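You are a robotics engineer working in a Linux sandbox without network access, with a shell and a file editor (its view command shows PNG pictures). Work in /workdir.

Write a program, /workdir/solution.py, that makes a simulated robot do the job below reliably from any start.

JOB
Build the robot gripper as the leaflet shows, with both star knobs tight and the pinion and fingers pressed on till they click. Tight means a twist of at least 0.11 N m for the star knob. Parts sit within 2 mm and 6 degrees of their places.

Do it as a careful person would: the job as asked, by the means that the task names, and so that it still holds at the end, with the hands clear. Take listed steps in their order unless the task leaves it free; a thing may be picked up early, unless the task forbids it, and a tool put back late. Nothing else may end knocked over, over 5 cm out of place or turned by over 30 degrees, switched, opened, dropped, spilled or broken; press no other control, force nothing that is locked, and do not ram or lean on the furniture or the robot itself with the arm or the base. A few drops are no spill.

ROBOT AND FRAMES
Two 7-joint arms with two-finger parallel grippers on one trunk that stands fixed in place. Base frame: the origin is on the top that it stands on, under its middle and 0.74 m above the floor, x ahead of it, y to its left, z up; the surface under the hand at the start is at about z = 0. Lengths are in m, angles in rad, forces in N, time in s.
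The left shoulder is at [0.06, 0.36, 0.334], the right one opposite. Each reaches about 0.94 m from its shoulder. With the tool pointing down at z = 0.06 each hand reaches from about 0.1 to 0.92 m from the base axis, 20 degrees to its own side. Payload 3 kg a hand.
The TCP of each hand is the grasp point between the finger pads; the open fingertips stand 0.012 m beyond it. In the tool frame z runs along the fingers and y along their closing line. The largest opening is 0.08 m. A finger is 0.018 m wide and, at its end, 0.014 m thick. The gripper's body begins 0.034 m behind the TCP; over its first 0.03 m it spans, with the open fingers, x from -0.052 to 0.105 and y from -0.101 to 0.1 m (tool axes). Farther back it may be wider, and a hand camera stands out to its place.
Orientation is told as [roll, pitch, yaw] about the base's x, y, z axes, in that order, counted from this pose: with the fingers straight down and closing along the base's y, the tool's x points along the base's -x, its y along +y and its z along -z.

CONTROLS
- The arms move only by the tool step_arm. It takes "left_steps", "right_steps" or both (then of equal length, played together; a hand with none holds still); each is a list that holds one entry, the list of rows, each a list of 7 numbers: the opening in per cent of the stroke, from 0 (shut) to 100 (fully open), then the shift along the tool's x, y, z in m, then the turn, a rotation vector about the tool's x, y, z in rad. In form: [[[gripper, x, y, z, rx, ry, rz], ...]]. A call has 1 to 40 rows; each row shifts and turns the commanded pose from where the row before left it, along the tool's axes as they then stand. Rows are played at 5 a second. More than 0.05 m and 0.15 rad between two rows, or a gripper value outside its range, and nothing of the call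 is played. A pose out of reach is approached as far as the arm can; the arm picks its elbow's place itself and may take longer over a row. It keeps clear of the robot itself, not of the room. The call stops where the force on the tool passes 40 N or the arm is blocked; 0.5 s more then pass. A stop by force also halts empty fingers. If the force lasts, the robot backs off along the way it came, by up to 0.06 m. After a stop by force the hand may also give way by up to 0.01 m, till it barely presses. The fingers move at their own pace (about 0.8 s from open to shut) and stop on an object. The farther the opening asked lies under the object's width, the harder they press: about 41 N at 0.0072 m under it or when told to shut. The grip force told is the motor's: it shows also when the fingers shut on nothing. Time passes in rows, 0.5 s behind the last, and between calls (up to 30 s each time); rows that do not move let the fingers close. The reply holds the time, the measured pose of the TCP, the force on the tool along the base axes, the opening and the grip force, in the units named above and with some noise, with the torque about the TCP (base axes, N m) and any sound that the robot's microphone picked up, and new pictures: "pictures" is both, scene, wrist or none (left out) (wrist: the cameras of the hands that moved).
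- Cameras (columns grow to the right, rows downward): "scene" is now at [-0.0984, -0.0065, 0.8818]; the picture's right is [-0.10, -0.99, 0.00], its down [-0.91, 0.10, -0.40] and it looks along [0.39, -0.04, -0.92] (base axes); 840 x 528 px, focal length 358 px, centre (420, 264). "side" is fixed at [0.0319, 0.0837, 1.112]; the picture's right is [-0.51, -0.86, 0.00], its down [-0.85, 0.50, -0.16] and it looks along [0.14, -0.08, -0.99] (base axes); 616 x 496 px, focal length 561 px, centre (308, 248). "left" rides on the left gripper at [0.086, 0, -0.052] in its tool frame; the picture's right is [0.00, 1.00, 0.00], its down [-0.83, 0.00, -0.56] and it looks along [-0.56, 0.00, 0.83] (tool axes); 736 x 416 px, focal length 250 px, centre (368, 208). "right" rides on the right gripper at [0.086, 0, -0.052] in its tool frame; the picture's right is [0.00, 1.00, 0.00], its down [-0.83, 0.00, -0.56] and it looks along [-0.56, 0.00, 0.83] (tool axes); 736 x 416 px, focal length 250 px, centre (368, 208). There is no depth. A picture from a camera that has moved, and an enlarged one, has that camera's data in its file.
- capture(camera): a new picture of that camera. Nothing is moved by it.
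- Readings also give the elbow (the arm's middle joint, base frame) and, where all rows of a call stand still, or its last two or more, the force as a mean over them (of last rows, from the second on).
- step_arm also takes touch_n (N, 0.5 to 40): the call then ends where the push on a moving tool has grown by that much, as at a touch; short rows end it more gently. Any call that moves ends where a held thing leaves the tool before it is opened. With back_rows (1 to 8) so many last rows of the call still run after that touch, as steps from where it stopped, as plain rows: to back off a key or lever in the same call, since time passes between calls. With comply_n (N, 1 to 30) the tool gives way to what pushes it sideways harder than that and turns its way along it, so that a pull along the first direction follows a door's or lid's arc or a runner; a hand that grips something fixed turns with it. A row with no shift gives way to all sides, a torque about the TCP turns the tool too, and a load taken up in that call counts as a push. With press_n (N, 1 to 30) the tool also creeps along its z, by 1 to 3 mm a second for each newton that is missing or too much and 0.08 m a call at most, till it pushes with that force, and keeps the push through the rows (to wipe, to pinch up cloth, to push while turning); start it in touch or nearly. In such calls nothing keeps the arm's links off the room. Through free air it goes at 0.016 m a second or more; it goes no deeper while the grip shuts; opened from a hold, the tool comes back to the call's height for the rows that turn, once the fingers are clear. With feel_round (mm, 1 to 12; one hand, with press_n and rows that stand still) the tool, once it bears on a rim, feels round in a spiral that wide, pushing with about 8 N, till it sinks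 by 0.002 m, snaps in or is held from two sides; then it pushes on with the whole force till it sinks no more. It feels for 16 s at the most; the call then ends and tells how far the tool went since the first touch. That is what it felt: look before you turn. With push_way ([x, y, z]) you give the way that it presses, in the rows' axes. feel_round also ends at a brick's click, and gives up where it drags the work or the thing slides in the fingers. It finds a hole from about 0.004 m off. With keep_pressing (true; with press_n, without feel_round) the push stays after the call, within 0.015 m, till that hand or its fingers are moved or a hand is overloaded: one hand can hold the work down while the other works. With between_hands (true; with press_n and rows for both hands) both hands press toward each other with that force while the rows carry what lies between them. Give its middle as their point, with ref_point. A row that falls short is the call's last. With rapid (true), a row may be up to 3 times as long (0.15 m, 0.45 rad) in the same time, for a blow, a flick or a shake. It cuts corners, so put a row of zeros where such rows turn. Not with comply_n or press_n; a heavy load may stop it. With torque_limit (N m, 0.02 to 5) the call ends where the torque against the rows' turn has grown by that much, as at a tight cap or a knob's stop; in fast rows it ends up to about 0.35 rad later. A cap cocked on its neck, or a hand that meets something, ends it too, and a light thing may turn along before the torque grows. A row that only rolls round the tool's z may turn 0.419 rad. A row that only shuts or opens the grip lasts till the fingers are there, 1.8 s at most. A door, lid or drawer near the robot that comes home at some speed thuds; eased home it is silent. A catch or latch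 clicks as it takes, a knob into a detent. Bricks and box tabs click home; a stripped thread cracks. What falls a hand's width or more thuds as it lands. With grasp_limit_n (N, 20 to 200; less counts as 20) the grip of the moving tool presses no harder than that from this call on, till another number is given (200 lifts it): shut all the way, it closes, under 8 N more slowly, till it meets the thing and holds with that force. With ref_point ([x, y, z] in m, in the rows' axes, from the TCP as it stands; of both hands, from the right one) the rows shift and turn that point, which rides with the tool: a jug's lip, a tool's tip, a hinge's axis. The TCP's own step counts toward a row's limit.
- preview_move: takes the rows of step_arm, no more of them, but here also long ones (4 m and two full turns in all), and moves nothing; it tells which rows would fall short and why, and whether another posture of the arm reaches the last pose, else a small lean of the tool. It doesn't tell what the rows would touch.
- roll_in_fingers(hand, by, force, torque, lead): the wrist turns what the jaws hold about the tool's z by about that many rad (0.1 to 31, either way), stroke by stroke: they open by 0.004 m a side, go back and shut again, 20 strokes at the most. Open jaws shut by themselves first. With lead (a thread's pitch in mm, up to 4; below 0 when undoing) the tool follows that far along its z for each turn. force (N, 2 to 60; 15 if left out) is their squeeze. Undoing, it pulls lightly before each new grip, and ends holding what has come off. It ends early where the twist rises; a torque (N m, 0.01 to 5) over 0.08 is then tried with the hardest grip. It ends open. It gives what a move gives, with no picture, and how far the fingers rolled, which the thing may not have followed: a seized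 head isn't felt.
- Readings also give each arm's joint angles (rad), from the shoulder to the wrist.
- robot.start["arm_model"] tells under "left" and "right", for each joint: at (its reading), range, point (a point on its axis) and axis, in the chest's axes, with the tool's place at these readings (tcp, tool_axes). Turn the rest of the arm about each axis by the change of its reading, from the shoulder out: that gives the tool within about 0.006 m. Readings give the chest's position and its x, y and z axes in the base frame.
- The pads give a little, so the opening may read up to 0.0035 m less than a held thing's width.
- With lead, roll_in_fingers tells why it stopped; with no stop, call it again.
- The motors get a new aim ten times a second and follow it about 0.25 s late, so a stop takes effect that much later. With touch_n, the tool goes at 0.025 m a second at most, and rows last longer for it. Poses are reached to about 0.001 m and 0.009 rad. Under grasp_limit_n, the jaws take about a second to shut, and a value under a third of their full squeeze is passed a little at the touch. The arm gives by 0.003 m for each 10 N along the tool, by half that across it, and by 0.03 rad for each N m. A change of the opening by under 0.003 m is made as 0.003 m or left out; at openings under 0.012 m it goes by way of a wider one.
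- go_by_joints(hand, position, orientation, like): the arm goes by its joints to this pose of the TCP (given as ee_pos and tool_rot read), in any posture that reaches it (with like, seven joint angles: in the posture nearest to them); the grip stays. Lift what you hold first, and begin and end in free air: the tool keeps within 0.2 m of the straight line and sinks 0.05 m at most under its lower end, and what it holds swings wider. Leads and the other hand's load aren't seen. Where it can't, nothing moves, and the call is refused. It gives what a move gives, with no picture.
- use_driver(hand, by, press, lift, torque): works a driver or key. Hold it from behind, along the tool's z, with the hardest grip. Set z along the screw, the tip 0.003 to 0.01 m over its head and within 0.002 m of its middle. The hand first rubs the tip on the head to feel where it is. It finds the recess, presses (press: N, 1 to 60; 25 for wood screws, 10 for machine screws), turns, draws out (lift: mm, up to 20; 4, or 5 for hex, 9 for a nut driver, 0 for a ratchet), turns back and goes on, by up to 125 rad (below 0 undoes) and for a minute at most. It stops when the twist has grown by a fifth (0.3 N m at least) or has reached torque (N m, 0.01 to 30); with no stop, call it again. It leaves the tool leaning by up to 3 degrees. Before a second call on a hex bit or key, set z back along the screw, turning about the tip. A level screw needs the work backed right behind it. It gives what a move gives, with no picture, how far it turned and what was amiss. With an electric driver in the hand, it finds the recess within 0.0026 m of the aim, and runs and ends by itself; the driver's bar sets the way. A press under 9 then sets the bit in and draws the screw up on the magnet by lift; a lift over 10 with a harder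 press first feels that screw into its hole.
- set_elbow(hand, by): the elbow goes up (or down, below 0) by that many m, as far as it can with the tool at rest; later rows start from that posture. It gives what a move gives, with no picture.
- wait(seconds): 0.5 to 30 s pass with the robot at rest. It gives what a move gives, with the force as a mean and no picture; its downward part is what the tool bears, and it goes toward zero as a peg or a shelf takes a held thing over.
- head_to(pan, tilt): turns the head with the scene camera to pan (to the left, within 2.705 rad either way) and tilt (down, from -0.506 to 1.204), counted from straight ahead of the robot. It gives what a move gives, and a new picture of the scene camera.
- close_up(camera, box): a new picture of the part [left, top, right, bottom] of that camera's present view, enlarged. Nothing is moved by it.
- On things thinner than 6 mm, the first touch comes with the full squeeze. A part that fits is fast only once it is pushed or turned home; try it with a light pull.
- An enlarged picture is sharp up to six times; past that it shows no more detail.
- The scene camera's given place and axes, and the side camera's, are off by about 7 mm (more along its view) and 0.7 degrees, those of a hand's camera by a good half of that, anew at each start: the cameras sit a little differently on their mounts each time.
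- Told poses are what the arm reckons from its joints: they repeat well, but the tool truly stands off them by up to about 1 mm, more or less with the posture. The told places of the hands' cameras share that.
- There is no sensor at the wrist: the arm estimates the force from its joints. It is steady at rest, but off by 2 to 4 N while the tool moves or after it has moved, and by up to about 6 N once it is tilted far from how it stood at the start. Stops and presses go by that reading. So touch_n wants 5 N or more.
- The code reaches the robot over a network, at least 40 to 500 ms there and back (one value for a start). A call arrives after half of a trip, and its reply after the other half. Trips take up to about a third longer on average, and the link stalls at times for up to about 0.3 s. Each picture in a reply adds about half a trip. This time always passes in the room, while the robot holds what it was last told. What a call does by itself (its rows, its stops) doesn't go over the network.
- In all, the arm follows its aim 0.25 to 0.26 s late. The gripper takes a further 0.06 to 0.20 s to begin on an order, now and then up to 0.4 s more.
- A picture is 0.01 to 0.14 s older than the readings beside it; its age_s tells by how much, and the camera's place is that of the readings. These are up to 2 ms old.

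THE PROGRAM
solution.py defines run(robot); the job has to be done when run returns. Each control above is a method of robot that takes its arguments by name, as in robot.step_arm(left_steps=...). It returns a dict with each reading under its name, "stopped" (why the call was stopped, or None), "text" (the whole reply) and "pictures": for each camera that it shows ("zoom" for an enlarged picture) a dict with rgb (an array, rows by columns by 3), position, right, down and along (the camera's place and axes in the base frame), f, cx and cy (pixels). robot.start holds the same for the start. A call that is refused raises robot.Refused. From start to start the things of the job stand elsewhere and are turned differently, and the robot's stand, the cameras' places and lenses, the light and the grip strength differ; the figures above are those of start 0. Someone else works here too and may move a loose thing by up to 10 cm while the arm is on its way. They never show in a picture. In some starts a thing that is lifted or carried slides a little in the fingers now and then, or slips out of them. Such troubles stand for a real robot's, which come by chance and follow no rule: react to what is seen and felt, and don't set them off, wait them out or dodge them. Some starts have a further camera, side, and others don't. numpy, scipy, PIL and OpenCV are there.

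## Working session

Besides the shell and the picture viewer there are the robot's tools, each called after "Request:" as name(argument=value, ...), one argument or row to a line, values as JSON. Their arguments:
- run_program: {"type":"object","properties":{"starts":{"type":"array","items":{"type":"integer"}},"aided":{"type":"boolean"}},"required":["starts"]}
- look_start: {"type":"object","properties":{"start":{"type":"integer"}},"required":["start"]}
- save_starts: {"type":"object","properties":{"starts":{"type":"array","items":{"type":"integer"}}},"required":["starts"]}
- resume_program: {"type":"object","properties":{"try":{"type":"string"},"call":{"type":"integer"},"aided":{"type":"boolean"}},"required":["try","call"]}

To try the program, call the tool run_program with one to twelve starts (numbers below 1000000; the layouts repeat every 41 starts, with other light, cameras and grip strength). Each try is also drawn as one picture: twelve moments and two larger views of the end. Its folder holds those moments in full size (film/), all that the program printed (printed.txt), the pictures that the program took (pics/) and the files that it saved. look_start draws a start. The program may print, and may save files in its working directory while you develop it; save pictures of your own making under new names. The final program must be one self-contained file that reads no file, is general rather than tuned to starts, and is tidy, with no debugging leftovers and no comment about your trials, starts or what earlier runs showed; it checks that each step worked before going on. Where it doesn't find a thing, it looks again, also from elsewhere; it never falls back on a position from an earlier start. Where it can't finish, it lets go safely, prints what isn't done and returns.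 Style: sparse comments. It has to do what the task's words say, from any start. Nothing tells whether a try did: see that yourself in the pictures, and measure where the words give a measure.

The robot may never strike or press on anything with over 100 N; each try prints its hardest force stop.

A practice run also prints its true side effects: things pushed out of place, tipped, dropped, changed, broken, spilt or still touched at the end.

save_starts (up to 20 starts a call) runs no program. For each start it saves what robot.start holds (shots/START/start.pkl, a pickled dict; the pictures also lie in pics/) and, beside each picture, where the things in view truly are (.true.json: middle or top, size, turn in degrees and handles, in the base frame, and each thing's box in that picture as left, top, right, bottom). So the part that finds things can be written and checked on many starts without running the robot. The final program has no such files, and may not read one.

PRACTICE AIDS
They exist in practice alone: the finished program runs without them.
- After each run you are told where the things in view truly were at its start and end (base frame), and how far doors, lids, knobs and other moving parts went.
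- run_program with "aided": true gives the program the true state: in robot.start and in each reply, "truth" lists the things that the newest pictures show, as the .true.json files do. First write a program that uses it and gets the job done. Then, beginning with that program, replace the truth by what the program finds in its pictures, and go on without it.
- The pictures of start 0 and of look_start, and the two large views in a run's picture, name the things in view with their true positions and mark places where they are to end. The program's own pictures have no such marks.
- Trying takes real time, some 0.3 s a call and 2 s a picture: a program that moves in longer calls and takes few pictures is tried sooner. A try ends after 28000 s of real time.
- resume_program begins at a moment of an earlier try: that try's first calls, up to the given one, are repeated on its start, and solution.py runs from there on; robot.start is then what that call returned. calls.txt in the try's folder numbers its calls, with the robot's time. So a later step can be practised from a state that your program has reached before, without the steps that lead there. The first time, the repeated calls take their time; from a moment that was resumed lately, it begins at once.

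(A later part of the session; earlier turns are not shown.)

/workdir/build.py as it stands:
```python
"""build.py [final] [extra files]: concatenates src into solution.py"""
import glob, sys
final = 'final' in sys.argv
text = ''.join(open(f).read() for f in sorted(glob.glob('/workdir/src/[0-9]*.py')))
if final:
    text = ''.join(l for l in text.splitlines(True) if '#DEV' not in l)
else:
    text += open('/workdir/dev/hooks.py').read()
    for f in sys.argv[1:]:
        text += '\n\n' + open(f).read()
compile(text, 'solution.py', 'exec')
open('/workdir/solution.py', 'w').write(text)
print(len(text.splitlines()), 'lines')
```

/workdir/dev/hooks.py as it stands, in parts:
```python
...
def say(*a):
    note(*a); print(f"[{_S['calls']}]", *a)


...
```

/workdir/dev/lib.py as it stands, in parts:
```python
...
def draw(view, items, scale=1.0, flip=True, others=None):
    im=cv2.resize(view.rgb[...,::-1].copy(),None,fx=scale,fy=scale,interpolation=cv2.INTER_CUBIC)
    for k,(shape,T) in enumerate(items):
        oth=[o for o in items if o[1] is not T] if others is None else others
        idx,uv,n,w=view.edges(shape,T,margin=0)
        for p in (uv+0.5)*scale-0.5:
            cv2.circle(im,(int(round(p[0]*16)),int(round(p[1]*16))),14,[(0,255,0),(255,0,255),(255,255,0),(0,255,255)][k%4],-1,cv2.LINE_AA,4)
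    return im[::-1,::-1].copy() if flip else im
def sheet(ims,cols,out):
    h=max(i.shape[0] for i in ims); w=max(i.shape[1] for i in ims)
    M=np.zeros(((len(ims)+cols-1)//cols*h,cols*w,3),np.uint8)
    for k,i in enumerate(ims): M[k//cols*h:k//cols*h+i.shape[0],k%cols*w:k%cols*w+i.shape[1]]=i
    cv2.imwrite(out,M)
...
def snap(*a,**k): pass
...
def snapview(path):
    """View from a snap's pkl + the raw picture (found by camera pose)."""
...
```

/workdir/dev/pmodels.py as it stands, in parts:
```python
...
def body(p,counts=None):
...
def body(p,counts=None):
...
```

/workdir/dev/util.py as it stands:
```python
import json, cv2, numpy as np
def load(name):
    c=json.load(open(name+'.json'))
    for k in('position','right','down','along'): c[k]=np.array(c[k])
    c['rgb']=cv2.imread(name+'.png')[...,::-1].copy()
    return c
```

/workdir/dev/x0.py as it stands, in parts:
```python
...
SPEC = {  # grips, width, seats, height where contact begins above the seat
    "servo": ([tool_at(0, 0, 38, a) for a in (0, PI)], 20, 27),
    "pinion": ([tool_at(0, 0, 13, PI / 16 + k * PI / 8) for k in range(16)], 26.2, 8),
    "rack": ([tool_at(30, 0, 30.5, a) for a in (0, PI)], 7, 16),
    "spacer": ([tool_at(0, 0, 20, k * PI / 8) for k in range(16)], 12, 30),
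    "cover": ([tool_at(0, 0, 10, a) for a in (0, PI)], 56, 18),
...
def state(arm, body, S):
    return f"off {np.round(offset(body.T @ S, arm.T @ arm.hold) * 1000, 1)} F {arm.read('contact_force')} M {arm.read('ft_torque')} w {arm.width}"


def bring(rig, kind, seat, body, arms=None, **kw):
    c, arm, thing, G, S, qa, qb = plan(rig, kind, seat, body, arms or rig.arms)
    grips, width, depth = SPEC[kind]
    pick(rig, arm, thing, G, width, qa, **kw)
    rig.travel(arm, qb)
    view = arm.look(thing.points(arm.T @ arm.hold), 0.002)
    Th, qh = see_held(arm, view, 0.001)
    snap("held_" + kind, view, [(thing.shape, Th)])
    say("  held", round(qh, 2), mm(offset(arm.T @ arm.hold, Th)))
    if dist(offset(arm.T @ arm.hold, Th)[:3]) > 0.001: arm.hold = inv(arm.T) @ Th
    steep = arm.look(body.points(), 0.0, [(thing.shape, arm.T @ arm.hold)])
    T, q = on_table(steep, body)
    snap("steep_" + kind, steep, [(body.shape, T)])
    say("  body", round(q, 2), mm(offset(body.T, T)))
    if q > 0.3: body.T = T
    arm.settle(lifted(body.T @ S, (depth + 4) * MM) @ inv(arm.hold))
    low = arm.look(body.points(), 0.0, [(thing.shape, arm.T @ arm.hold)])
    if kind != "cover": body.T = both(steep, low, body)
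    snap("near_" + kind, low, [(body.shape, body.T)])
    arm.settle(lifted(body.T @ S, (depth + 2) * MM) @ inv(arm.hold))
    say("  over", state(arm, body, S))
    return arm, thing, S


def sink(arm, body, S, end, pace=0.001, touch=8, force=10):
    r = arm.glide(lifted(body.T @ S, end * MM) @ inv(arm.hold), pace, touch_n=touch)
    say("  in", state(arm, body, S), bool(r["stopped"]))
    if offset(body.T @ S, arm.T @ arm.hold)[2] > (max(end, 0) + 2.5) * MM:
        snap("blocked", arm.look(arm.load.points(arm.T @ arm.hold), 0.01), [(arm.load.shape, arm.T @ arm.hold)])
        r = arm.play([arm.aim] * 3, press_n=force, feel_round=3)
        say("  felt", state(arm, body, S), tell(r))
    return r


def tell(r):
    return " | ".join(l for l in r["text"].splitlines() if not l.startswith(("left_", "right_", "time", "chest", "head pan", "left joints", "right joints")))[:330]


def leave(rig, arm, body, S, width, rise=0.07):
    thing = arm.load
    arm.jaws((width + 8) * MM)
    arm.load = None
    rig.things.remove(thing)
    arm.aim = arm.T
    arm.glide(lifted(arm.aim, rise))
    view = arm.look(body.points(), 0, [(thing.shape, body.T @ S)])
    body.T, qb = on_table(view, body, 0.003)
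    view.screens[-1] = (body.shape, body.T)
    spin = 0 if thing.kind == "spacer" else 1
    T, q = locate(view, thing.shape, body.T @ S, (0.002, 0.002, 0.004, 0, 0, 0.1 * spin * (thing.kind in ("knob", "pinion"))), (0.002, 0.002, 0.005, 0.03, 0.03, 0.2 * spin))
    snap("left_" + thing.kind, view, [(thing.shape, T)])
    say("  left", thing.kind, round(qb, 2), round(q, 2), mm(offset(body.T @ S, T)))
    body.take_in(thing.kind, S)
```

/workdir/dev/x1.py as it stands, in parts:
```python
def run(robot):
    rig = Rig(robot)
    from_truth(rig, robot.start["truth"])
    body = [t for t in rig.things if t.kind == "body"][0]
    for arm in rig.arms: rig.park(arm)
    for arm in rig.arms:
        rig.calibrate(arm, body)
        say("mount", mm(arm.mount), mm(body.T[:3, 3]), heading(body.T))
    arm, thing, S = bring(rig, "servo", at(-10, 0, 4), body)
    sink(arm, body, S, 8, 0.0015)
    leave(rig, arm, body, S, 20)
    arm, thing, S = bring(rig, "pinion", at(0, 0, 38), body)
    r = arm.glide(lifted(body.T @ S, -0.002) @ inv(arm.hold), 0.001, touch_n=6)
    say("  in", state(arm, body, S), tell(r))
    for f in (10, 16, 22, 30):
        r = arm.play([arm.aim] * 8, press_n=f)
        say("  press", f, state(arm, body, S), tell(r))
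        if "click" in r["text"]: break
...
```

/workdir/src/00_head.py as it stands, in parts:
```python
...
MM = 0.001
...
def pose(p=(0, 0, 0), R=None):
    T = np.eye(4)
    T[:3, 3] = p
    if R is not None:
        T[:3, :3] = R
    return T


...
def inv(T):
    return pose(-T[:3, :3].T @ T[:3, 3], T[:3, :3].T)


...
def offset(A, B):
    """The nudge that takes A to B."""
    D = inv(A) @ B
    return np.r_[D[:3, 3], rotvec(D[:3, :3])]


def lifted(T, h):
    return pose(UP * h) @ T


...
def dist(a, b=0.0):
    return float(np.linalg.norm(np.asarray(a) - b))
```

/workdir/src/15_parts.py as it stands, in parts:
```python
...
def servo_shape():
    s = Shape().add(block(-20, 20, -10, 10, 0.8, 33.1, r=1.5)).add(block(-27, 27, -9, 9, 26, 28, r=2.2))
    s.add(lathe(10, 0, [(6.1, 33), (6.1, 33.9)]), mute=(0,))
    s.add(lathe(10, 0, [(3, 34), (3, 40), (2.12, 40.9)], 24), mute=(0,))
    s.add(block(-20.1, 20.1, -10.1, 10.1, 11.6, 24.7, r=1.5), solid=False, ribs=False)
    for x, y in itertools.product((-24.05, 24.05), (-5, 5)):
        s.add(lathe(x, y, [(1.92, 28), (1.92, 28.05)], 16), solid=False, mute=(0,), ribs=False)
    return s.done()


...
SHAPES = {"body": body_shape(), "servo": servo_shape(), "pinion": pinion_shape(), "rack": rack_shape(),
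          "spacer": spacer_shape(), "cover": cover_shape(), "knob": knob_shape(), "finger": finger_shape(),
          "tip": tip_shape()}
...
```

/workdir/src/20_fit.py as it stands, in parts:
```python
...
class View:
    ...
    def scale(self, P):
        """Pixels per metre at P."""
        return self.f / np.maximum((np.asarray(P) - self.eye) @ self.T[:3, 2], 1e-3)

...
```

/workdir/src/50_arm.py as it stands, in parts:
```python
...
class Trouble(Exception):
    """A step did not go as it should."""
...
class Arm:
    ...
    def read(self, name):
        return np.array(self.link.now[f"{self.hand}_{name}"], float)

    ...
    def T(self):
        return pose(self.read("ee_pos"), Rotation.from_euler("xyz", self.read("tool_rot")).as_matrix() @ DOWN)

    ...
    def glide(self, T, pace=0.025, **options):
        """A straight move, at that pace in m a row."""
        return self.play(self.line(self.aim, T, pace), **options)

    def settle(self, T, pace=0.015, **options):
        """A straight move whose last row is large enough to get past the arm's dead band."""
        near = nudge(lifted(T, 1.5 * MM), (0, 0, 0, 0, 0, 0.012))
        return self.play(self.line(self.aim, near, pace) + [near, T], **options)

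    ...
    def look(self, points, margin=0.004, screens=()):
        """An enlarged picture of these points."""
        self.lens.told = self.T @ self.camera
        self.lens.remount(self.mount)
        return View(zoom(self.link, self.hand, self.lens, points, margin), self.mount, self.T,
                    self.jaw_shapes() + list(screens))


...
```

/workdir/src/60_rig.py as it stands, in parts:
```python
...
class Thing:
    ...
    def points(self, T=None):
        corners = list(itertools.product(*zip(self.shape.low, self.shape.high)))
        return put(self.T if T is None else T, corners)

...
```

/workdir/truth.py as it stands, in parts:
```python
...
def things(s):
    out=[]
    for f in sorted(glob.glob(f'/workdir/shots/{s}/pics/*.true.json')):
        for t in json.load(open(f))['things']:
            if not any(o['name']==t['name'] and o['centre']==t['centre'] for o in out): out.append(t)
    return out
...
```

```bash
cd /workdir; cut -c1-250 runs/013_start25/log.txt | sed -n '28,200p' | grep -v "^\[\(7[0-9]\|8[0-8]\)"
```

```text
[25 t54]   mount [-2.69 -0.27 -5.09  5.81 -6.07  3.08] residual 0.167
[25 t54] mount [-2.69 -0.27 -5.09  5.81 -6.07  3.08] [ 401.87 -101.63    0.  ] -0.08317921204297794
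[26 t59]    rows 2 miss [ 0.2 -0.5  0.2 -2.   2.   2. ] F [ 0.2 -2.5 -1. ] w 0.0323
[27 t62]    swing right [ 0.7   0.72  0.62 -1.79 -0.56  2.33 -1.3 ] miss 0.008 0.4 
[28 t62] pick servo right 0.65 [-0.83  0.76 -0.22  0.    0.   -1.54]
[29 t65]    rows 5 miss [-0.2 -0.4  0.4 -2.  -2.   1.9] F [-1.5  0.2 -1.2] w 0.0323
[30 t65]   low 0.47 [-0.38  0.07  0.    0.    0.   -2.8 ] joint [ 0.05  0.04  0.33  0.    0.   -1.44] z 0.1
[31 t68]    rows 2 miss [-0.3 -0.4  0.3 -2.  -2.   1.9] F [-1.5  0.3 -1.3] w 0.0194
[32 t68]   width 0.0194 shut 0.43 [-0.14  0.77 -0.   -1.07  0.1   6.49] hold [ 0.24  0.54  0.6   0.92 -1.9   6.96]
[33 t70]    rows 3 miss [-0.3  0.2  0.4 -2.  -2.   1.9] F [-0.4 -1.1 -2.3] w 0.0194
[34 t73]    swing right [ 0.57  0.06  0.09 -2.66 -0.01  2.73 -1.6 ] miss 0.048 0.5 
[35 t73]   held 0.49 [-1.04 -0.18 -0.26 -0.05 -1.22 -9.84]
[36 t73]   body 0.69 [ 0.05 -0.08  0.1   0.    0.   -0.05]
[37 t77]    rows 5 miss [-0.2 -0.7  0.1 -1.1  1.1  3.2] F [ 1.  -0.3 -3.1] w 0.0194
[38 t77]   low 0.7 [-0.11  0.39  0.    0.    0.   -0.41] joint [-0.09  0.19 -0.1   0.    0.    0.52] z 0.0
[39 t80]    rows 3 miss [-0.3 -0.5 -0.4 -1.1  1.1 -1.2] F [-2.3  0.4 -1.6] w 0.0194
[39 t80]   over off [-0.3  0.4 29.4 -1.1 -1.1  1.2] F [-2.3  0.4 -1.6] M [ 0.08  0.   -0.06] w 0.0194
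[40 t82]       > step_arm {'touch_n': 8} stopped in row 7 (right hand): the force on the tool changed by as much as was asked; the commanded pose now lies on the row's line, as far along as the tool got
[40 t82]    rows 15 miss [ -0.5  -0.3 -15.8  -1.1   1.1  -1.2] F [-0.5 -0.5 -0.9] w 0.0194
[40 t82]   in off [-0.4  0.3 23.8 -1.1 -1.1  1.2] F [-0.5 -0.5 -0.9] M [ 0.   -0.02 -0.11] w 0.0194 True
[42 t86]       > step_arm {'press_n': 10, 'feel_round': 3} the right tool went since the first touch: [-0.0003, 0.0001, -0.023] | stops so far: 1, the hardest at 40 N | stopped in row 3 (right hand): the force on the tool passed its limit at 40 N (th
[42 t86]    rows 3 miss [-0.4 -0.2 23.1  0.   0.   0. ] F [-0.8 -1.1 -0.3] w 0.0194
[42 t86]   felt off [-0.9  0.5  0.7 -1.1 -1.1  1.2] F [-0.8 -1.1 -0.3] M [0.25 0.13 0.06] w 0.0194 the right tool went since the first touch: [-0.0003, 0.0001, -0.023] | stops so far: 1, the hardest at 40 N | stopped in row 3 (right hand): the force 
[43 t92]       > step_arm {} stops so far: 1, the hardest at 40 N
[43 t92]    rows 2 miss [-0.1 -0.1  0.   2.  -0.  -0. ] F [-1.9 -1.4  0.3] w 0.0201
[44 t94]       > step_arm {} stops so far: 1, the hardest at 40 N
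[44 t94]    rows 3 miss [ 0.3 -0.2  0.8 -2.  -2.  -0. ] F [-0.6 -0.7 -3. ] w 0.0201
[45 t94]   left servo 0.09 0.16 [  2.42   1.57   6.4   -8.28 -11.97  -0.28]
[46 t102]       > step_arm {} stops so far: 1, the hardest at 40 N
[46 t102]    rows 2 miss [ 0.4 -0.1  0.6 -2.  -2.  -0. ] F [-0.7 -1.3 -3.3] w 0.0201
[47 t104]       > go_by_joints {'hand': 'right'} stops so far: 1, the hardest at 40 N
[47 t104]    swing right [ 1.09  0.51  0.25 -2.09 -0.23  2.57 -1.1 ] miss 0.028 1.6 
[48 t104] pick pinion right 0.02 [-3.99 -2.02  0.01  0.    0.    9.44]
[49 t106]       > step_arm {} right hand out of reach, approached as far as the arm can: row 1 (row 1: the arm would meet the robot's body; short by 0.011 m and 0.0 rad) | stops so far: 1, the hardest at 40 N
[49 t106]    rows 5 miss [  0.9   3.7 -65.6   0.   -3.    9.6] F [ 0.8 -1.6 -4.8] w 0.0201
[50 t106]   low 0.03 [-1.67  1.17  0.    0.    0.    8.39] joint [ -0.69   0.52   0.41   0.     0.   -11.  ] z 0.42
[51 t109]       > step_arm {} stops so far: 1, the hardest at 40 N
[51 t109]    rows 2 miss [  1.    3.7 -66.5   0.   -3.    9.6] F [ 1.3  0.  -2. ] w 0.0194
[52 t109]   width 0.0194 shut 0.06 [ 0.06 -1.25 -0.    0.03  0.01  2.28] hold [ -4.06  -2.25 -66.09   2.98   0.6    0.84]
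[53 t112]       > step_arm {} stops so far: 1, the hardest at 40 N
[53 t112]    rows 3 miss [  0.8   4.2 -66.2  -2.   -3.    9.6] F [-1.  -0.8 -0.6] w 0.0194
[54 t114]       > go_by_joints {'hand': 'right'} stops so far: 1, the hardest at 40 N
[54 t114]    swing right [ 1.    0.1   0.   -2.3   0.    2.4  -1.26] miss 0.017 0.7 
[55 t116]       > go_by_joints {'hand': 'right'} stops so far: 1, the hardest at 40 N
[55 t116]    swing right [ 0.58  0.11  0.08 -2.64 -0.02  2.75 -1.4 ] miss 0.009 1.1 
[56 t116]   held 0.07 [ -1.36   0.02  -0.02  -0.02  -0.08 -10.52]
[57 t116]   body 0.05 [-2.68 -4.22 -0.25  0.    0.   44.95]
[58 t119]       > step_arm {} stops so far: 1, the hardest at 40 N | stopped in row 1 (right hand): the held thing left the tool; the commanded pose is now the measured one
[58 t119]    rows 4 miss [-0.6 -4.9 17.6 -0.   1.   9.7] F [-1.9 -1.8  0.5] w 0.0
[59 t119]   low 0.03 [-0.64 -0.35  0.    0.    0.   -2.79] joint [-0.39 -0.13 -0.1   0.    0.   -2.26] z -0.6
[60 t122]       > step_arm {} stops so far: 1, the hardest at 40 N
[60 t122]    rows 4 miss [-0.1  0.3  0.  -2.1  1.  -2.6] F [-0.7 -0.5 -0.6] w 0.0
[60 t122]   over off [ 0.5  0.1 10.   1.4 -1.8  2.6] F [-0.7 -0.5 -0.6] M [0.1  0.15 0.06] w 0.0
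[61 t125]       > step_arm {'touch_n': 6} stops so far: 1, the hardest at 40 N
[61 t125]    rows 13 miss [-0.1  0.2 -0.3 -2.1  1.  -2.6] F [-0.6 -1.4 -1.6] w 0.0
[61 t125]   in off [ 0.4  0.  -1.7  1.4 -1.8  2.6] F [-0.6 -1.4 -1.6] M [0.34 0.01 0.14] w 0.0 stops so far: 1, the hardest at 40 N
[62 t128]       > step_arm {'press_n': 10} stops so far: 1, the hardest at 40 N
[62 t128]    rows 8 miss [-0.1  0.  32.3 -2.1  1.  -1.6] F [-0.6 -1.2 -1.4] w 0.0
[62 t128]   press 10 off [  0.2  -0.1 -34.3   1.4  -1.8   1.6] F [-0.6 -1.2 -1.4] M [-0.03  0.05 -0.04] w 0.0 stops so far: 1, the hardest at 40 N
[63 t131]       > step_arm {'press_n': 16} stops so far: 1, the hardest at 40 N
[63 t131]    rows 8 miss [ 0.6 -0.7 36.2  4.  -2.  -1. ] F [-2.4 -6.1 20.1] w 0.0
[63 t131]   press 16 off [ -0.8   0.1 -70.5  -1.4   1.7   2.6] F [-2.4 -6.1 20.1] M [ 0.33  0.39 -0.16] w 0.0 stops so far: 1, the hardest at 40 N
[64 t133]       > step_arm {'press_n': 22} stops so far: 1, the hardest at 40 N
[64 t133]    rows 8 miss [ 0.4  0.1 -0.   0.   0.   0. ] F [-2.9 -6.9 22.9] w 0.0
[64 t133]   press 22 off [ -0.8   0.5 -70.5  -1.4   1.7   2.6] F [-2.9 -6.9 22.9] M [ 0.33  0.44 -0.16] w 0.0 stops so far: 1, the hardest at 40 N
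[65 t136]       > step_arm {'press_n': 30} stops so far: 1, the hardest at 40 N
[65 t136]    rows 8 miss [ 0.6  0.  -0.2  1.  -1.   0. ] F [-3.4 -8.8 30.7] w 0.0
[65 t136]   press 30 off [ -1.    1.1 -70.3  -2.6   2.5   2.6] F [-3.4 -8.8 30.7] M [ 0.2   0.56 -0.15] w 0.0 stops so far: 1, the hardest at 40 N
[66 t139]       > step_arm {} stops so far: 1, the hardest at 40 N
[66 t139]    rows 2 miss [ 0.1 -0.  -0.   0.   0.   0. ] F [ 0.2 -1.9 -0.8] w 0.034
[67 t140]       > step_arm {} stops so far: 1, the hardest at 40 N
[67 t140]    rows 3 miss [-2.2  0.8 12.  -0.   1.  -0. ] F [-0.1 -1.1  0.2] w 0.034
[68 t140]   left pinion 0.04 0.19 [  2.24  -2.01  -3.14  17.12   2.48 117.29]
[69 t144]       > step_arm {} stops so far: 1, the hardest at 40 N
[69 t144]    rows 2 miss [-2.1  0.6 12.3  0.   0.   0. ] F [-0.1 -1.1  0.3] w 0.019
[89 t181] pick rack right 0.66 [-0.43  0.37 -0.03  0.    0.    3.73]
[90 t184]       > step_arm {} stops so far: 1, the hardest at 40 N
[90 t184]    rows 5 miss [-0.1  0.1 -0.  -2.   2.  -3.7] F [-1.  -0.5 -1.3] w 0.0185
[91 t184]   low 0.55 [-0.65  0.16  0.    0.    0.    0.84] joint [0.32 0.06 0.52 0.   0.   1.22] z 0.49
[92 t187]       > step_arm {} stops so far: 1, the hardest at 40 N
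[92 t187]    rows 2 miss [-0.1  0.1 -0.   0.   2.  -3.7] F [-0.4  0.3 -1.8] w 0.0064
[93 t187]   width 0.0064 shut 0.6 [-0.04  0.34  0.   -0.71  2.7   3.82] hold [ 0.27  0.64  0.55 -0.7   4.7   1.39]
[94 t189]       > step_arm {} stops so far: 1, the hardest at 40 N
[94 t189]    rows 3 miss [-0.2  0.3 -0.7  0.   3.  -3.7] F [ 0.2 -0.3 -2.2] w 0.0064
[95 t193]       > go_by_joints {'hand': 'right'} stops so far: 1, the hardest at 40 N | stopped (right hand): the held thing left the tool; the commanded pose is now the measured one
[95 t193]    swing right [ 0.43  0.06  0.3  -2.65 -0.04  2.7   1.75] miss 0.815 61.0 stopped (right hand): the held thing left the tool; the commanded pose is now the measured one
```

View /workdir/runs/013_start25/film.png

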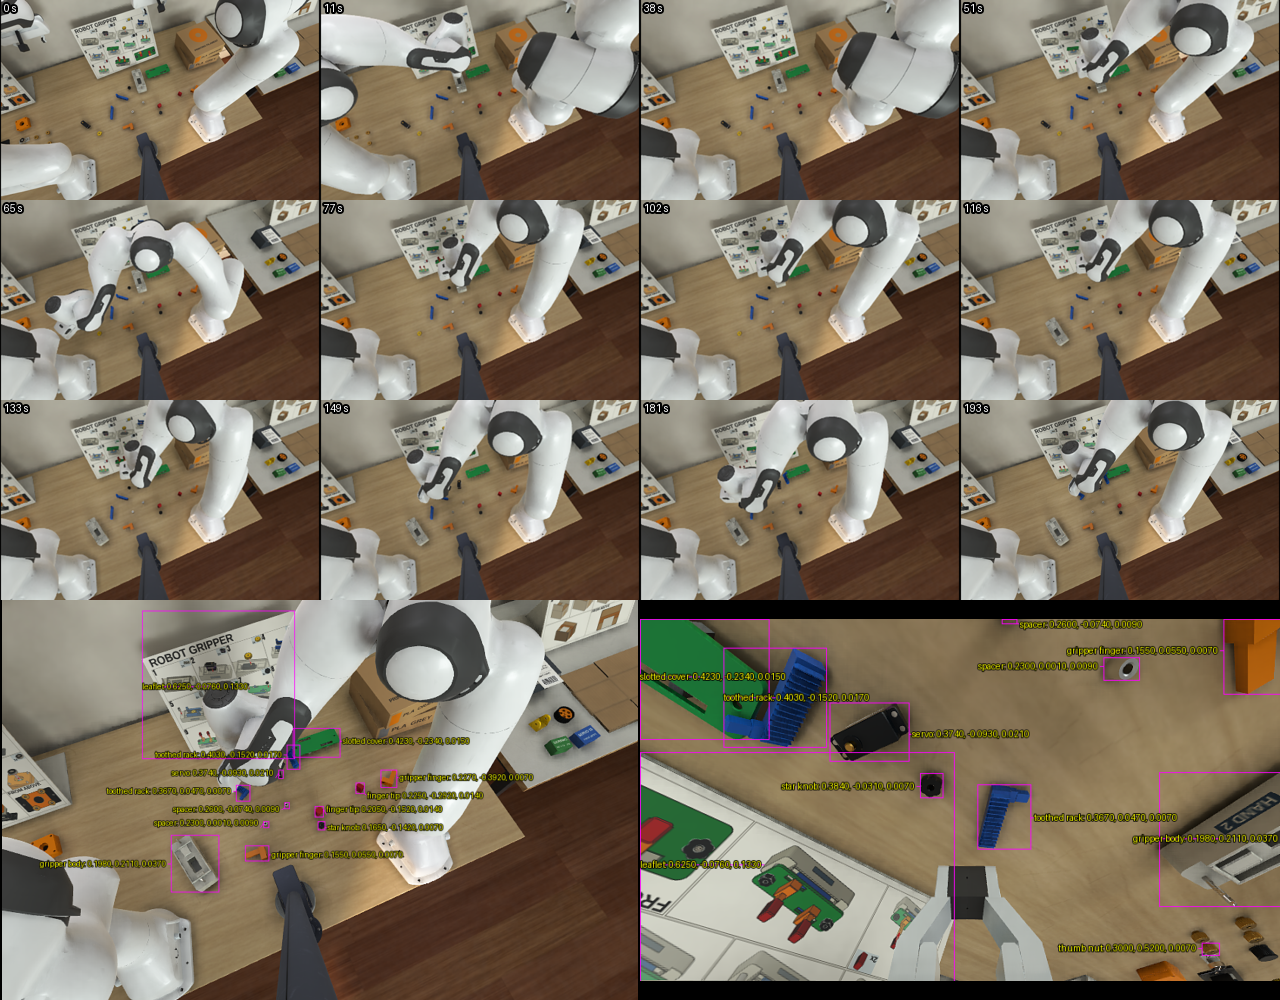

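```bash
cd /workdir/dev; cat > t13.py <<'EOF'
from lib import *
R='/workdir/runs/013_start25/'
ims=[]
for a,b in (('s0032_shut_servo','s0035_held_servo'),('s0075_shut_rack','s0078_held_rack')):
    (va,Pa),(vb,Pb)=snapview(R+a+'.pkl'),snapview(R+b+'.pkl')
    k=va.f/vb.f; M=np.array([[k,0,va.c[0]-k*vb.c[0]],[0,k,va.c[1]-k*vb.c[1]]])
    B=cv2.warpAffine(vb.rgb,M,tuple(va.size),flags=cv2.INTER_CUBIC)
    g=lambda i:np.clip((i[...,::-1]/255.)**0.6*255,0,255).astype(np.uint8)
    A,B=g(va.rgb),g(B)
    D=np.dstack([A[...,1],A[...,1],B[...,1]])
    print(va.scale(Pa[0][:3,3])/1000)
    ims+=[cv2.resize(i[::-1,::-1][:,180:560],None,fx=1.4,fy=1.4) for i in (A,B,D)]
sheet(ims,3,'/workdir/v/a.png')
EOF
python t13.py
```

```text
4.965233848539112
4.322839779842718
```

View /workdir/v/a.png

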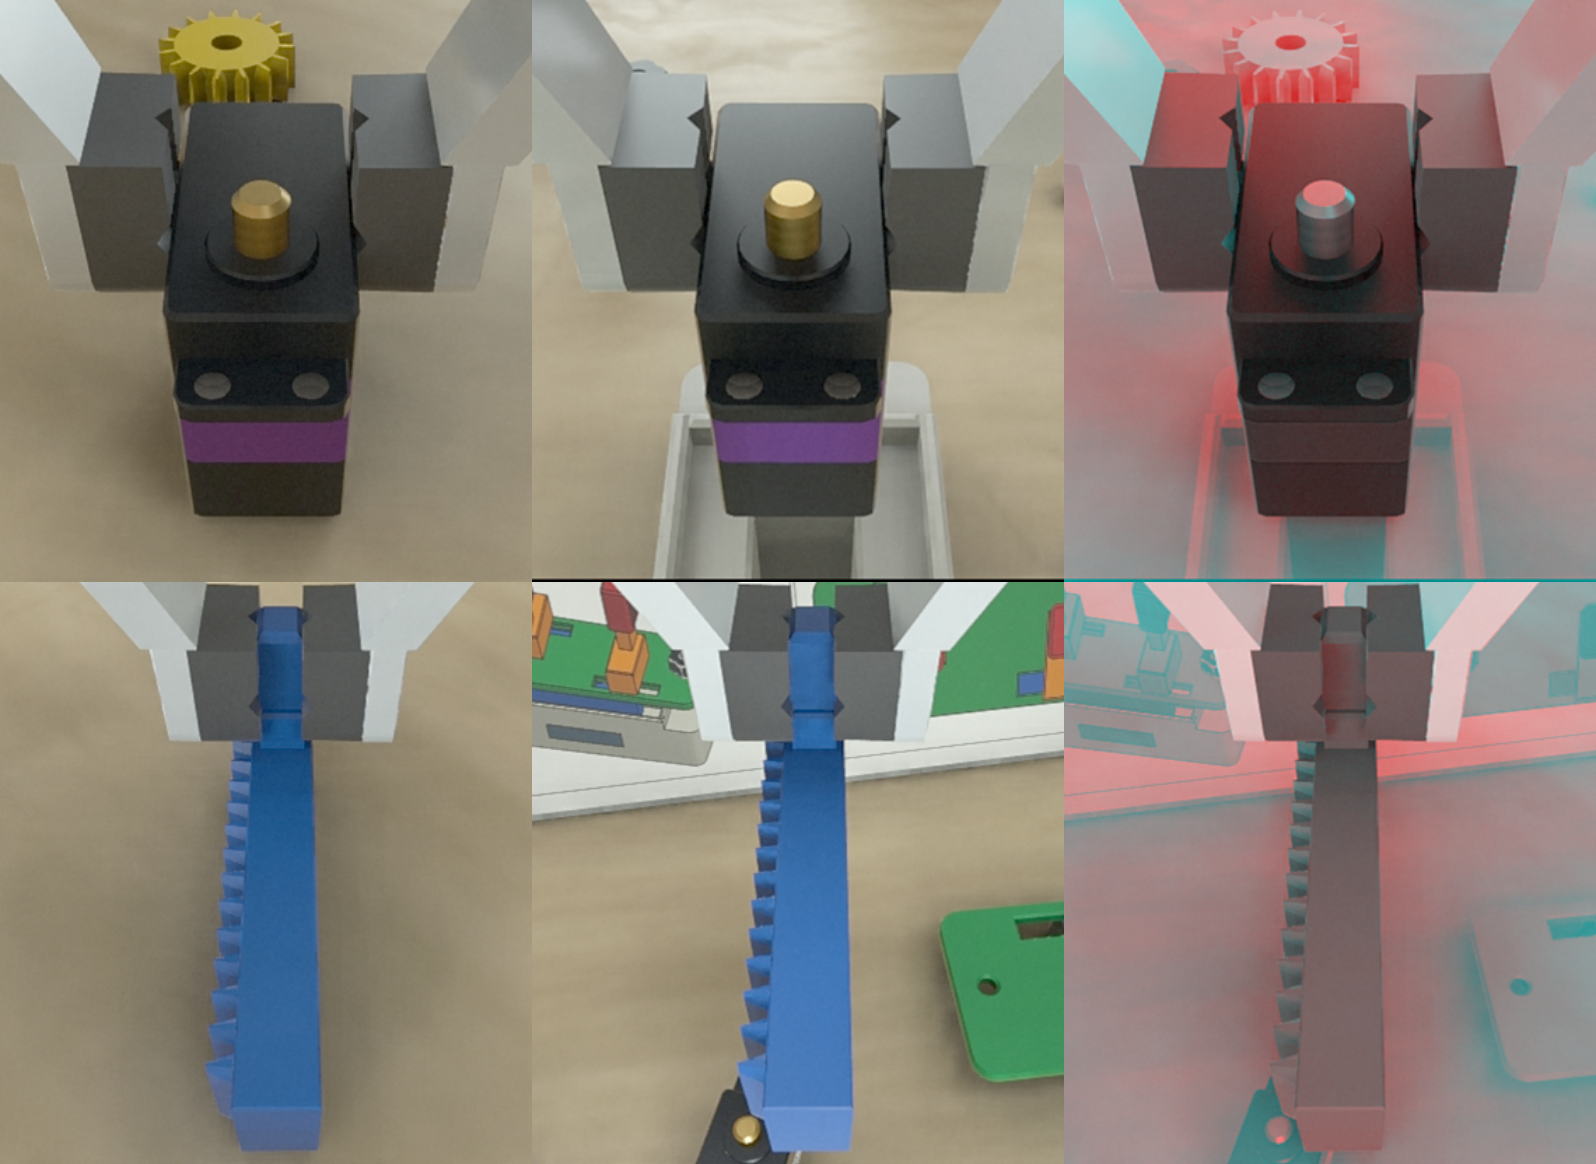

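```bash
cd /workdir/dev; cat > t14.py <<'EOF'
from lib import *
R='/workdir/runs/013_start25/'
ims=[]
for a,k in (('s0030_low_servo','servo'),('s0035_held_servo','servo'),('s0091_low_rack','rack')):
    v,P=snapview(R+a+'.pkl'); v.rgb=np.clip((v.rgb/255.)**0.6*255,0,255).astype(np.uint8)
    ims.append(draw(v,[(SHAPES[k],P[0])],2.2)[:,530:1090])
sheet(ims,3,'/workdir/v/a.png')
EOF
python t14.py; sed -n 1,75p pmodels.py
```

```text
from lib import *
class Frozen(Shape):
    counts=None
    def __init__(s,spacing,counts=None):
        super().__init__(spacing); s.given=counts; s.counts=[]
    def count(s,l):
        n=s.given[len(s.counts)] if s.given is not None else super().count(l)
        s.counts.append(n); return n
PB=dict(deck=30,r=8,px=20.3,py=10.3,pc=-10,pb=1,floor=3,a0=-48,a1=-38,ay=10,az=33,ab=1,b0=22,b1=48,wy=24.5,wx=52,wi=48.5,wz=36,wb=1,sx=64,sr=2.5,ez=36,ey=24.5)
def body(p,counts=None):
    s=Frozen(1.5,counts); d=p['deck']
    s.add(block(-74,74,-28,28,0,d,r=p['r']))
    s.add(block(p['pc']-p['px'],p['pc']+p['px'],-p['py'],p['py'],p['floor'],d,-p['pb']),hole=True,mute=(0,))
    s.add(block(p['a0'],p['a1'],-p['ay'],p['ay'],d,p['az'],p['ab']))
    s.add(block(p['b0'],p['b1'],-p['ay'],p['ay'],d,p['az'],p['ab']))
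    for k in(0,PI):
        s.add(block(-p['wx'],p['wx'],p['wy'],28,d,p['wz'],p['wb']),frame=at(yaw=k))
        s.add(block(p['wi'],p['wx'],-p['ey'],p['ey'],d,p['ez'],p['wb']),frame=at(yaw=k))
        s.add(lathe(p['sx'],0,[(p['sr'],d),(p['sr'],58.5),(p['sr']-1,60)],16),frame=at(yaw=k),mute=(1,2))
    return s.done()
PS=dict(top=33,bev=0.6,r=1.5,e0=27,e1=29.5,ey=9,er=2,br=6,bz=34.5,sr=3,sb=0.8,sx=10,dx=24,dy=5,dr=1.7,p0=11.2,p1=24)
def servo(p,counts=None):
    s=Frozen(1,counts)
    s.add(block(-20,20,-10,10,0,p['top'],p['bev'],p['r']))
    s.add(block(-27,27,-p['ey'],p['ey'],p['e0'],p['e1'],r=p['er']))
    s.add(lathe(p['sx'],0,[(p['br'],p['top']),(p['br'],p['bz'])]),mute=(0,))
    s.add(lathe(p['sx'],0,[(p['sr'],p['bz']),(p['sr'],41-p['sb']),(p['sr']-p['sb'],41)],24),mute=(0,))
    for x in(-1,1):
        for y in(-1,1): s.add(lathe(x*p['dx'],y*p['dy'],[(p['dr'],p['e1']),(p['dr'],p['e1']+0.05)],16),solid=False,mute=(0,),ribs=False)
    return s.done()
def bundle(build,p,views,poses,which,mounts,mid,free,reaches,tsig=0.0,msig=(4e-3,)*3+(0.008,)*3,psig=[3e-3,3e-3,0,0,0,.05],dsig=2.0,fixm=False,verbose=True,seen=None):
    """views[i] sees poses[which[i]] with mounts[mid[i]]"""
    p=dict(p); counts=build(p).counts
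    nP,nM,nV=len(poses),len(mounts),len(views)
    p0=np.array([p[k] for k in free],float)
    x=np.zeros(6*nP+6*nM+6*nV+len(free))
    sig=np.r_[np.tile(psig,nP),np.tile(np.array(msig)*(not fixm),nM),np.tile([tsig]*3+[tsig*4]*3,nV),[dsig*MM]*len(free)]
    cache={}
    if seen is not None:
        for i,v in enumerate(views): x[6*(nP+nM+i):][:6]=offset(v.told,poses[which[i]]@inv(seen[i])@v.T)-mounts[mid[i]]
    def shape_of(x):
        key=x[len(x)-len(free):].tobytes()
        if key not in cache: cache[key]=build({**p,**dict(zip(free,p0+x[len(x)-len(free):]/MM))},counts)
        return cache[key]
    def setup(x):
        for i,v in enumerate(views): v.remount(mounts[mid[i]]+x[6*(nP+mid[i]):][:6]+x[6*(nP+nM+i):][:6])
        return [nudge(poses[k],x[6*k:][:6]) for k in range(nP)]
    for reach in reaches:
        Ts=setup(x); S=shape_of(x)
        ms=[Match(v,S,Ts[which[i]],reach*MM) for i,v in enumerate(views)]
        def err(y):
            Ts=setup(y); S=shape_of(y)
            for m in ms: m.P=S.P[m.idx]
            return np.concatenate([m.errors(Ts[which[i]]) for i,m in enumerate(ms)])
        x=solve(err,np.concatenate([m.weight for m in ms]),x,sig,reach*0.6*MM,rounds=2)
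        e=err(x); Ts=setup(x); cache.clear()
        if verbose: print(reach,'med',round(np.median(abs(e))/MM,3),np.array([m.support(Ts[which[i]])/m.total for i,m in enumerate(ms)]))
    p.update({k:round(float(v),2) for k,v in zip(free,p0+x[len(x)-len(free):]/MM)})
    return p,Ts,[mounts[k]+x[6*(nP+k):][:6] for k in range(nM)],x[6*(nP+nM):][:6*nV].reshape(-1,6)
PB={'deck': 30, 'r': 7, 'px': 20.3, 'py': 10.3, 'pc': -10, 'pb': 1.2, 'floor': 4.0, 'a0': -48.4, 'a1': -38.5, 'ay': 10.3, 'az': 35, 'ab': 1.2, 'b0': 21.9, 'b1': 48.4, 'wy': 24.26, 'wx': 52.0, 'wi': 48.3, 'wz': 37, 'wb': 1.2, 'sx': 64, 'sr': 2.5, 'ez': 37, 'ey': 24.3,'z0':1.3}
def body(p,counts=None):
    s=Frozen(1.5,counts); d=p['deck']
    s.add(block(-74,74,-28,28,p['z0'],d,r=p['r']))
    s.add(block(p['pc']-p['px'],p['pc']+p['px'],-p['py'],p['py'],p['floor'],d,-p['pb']),hole=True)
    s.add(block(p['a0'],p['a1'],-p['ay'],p['ay'],d,p['az'],p['ab']))
    s.add(block(p['b0'],p['b1'],-p['ay'],p['ay'],d,p['az'],p['ab']))
    for k in(0,PI):
        s.add(block(-p['wx'],p['wx'],p['wy'],28,d,p['wz'],p['wb']),frame=at(yaw=k))
        s.add(block(p['wi'],p['wx'],-p['ey'],p['ey'],d,p['ez'],p['wb']),frame=at(yaw=k))
        s.add(lathe(p['sx'],0,[(p['sr'],d),(p['sr'],58.5),(p['sr']-1,60)],16),frame=at(yaw=k),mute=(1,2))
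    return s.done()
PS=dict(top=33,bev=0.5,r=1.5,e0=26,e1=28,ey=9,er=2,br=6,bz=34,sr=3,sb=0.8,sx=10,dx=24,dy=5,dr=1.7,z0=0.8,sz=41)
def servo(p,counts=None):
    s=Frozen(1,counts)
    s.add(block(-20,20,-10,10,p['z0'],p['top'],p['bev'],p['r']))
```

View /workdir/v/a.png

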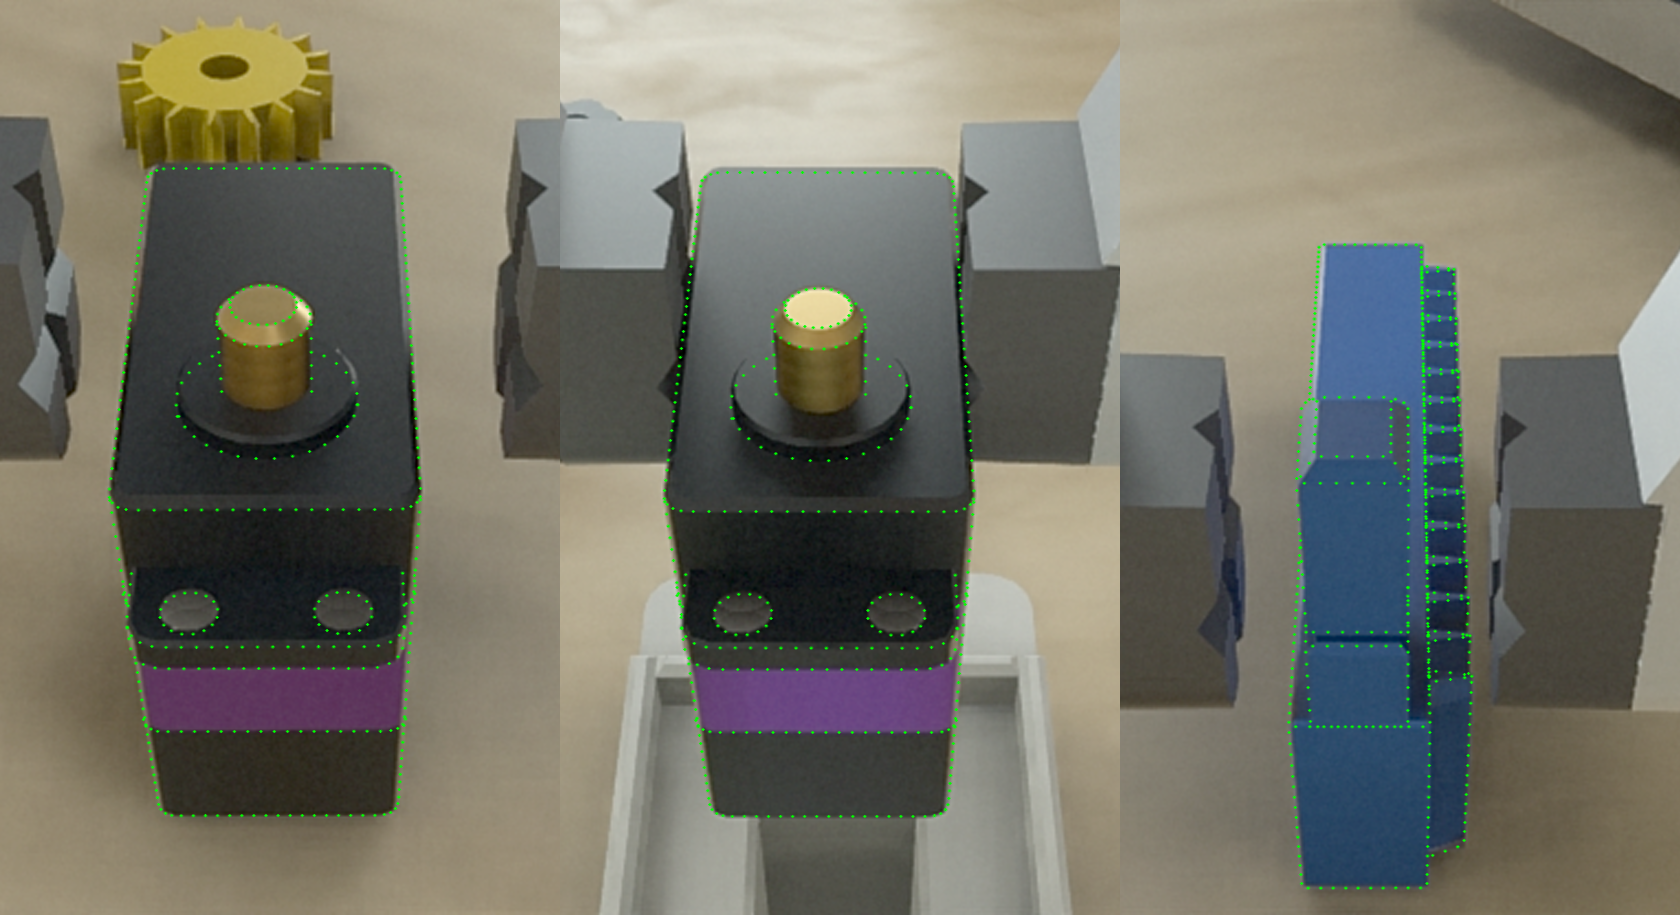

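```bash
cd /workdir; sed -i 's/block(-20, 20, -10, 10, 0.8, 33.1, r=1.5)/block(-20, 20, -10, 10, 0.6, 33.1, 0.6, 1.5)/' src/15_parts.py
python - <<'EOF'
s=open('dev/x0.py').read()
s=s.replace('''    if dist(offset(arm.T @ arm.hold, Th)[:3]) > 0.001: arm.hold''','''    if dist(offset(arm.T @ arm.hold, Th)[:3]) > 0.0018: arm.hold''')
a=s.index('def sink('); b=s.index('def tell(')
s=s[:a]+'''def sink(arm, body, S, end, pace=0.001, touch=12):
    depth = SPEC[arm.load.kind][2]
    for dx in (0, 1.2, -1.2, 2.4, -2.4):
        side = pose(arm.T[:3, 0] * dx * MM)
        if dx: arm.settle(side @ lifted(body.T @ S, (depth + 2) * MM) @ inv(arm.hold))
        r = arm.glide(side @ lifted(body.T @ S, end * MM) @ inv(arm.hold), pace, touch_n=touch)
        say("  in", dx, state(arm, body, S), bool(r["stopped"]))
        if offset(body.T @ S, arm.T @ arm.hold)[2] < (max(end, 0) + 2.5) * MM: return r
        snap("blocked", arm.look(arm.load.points(arm.T @ arm.hold), 0.01), [(arm.load.shape, arm.T @ arm.hold)])
    raise Trouble("blocked")


'''+s[b:]
s=s.replace('''    arm.load = None
    rig.things.remove''','''    assert arm.width > (width + 6) * MM
    arm.load = None
    rig.things.remove''')
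open('dev/x0.py','w').write(s)
s=open('dev/x1.py').read()
s=s.replace("sink(arm, body, S, 8, 0.0015)","sink(arm, body, S, 8.5, 0.0015)")
open('dev/x1.py','w').write(s)
EOF
python build.py dev/x0.py dev/x1.py
```

```text
1153 lines
```

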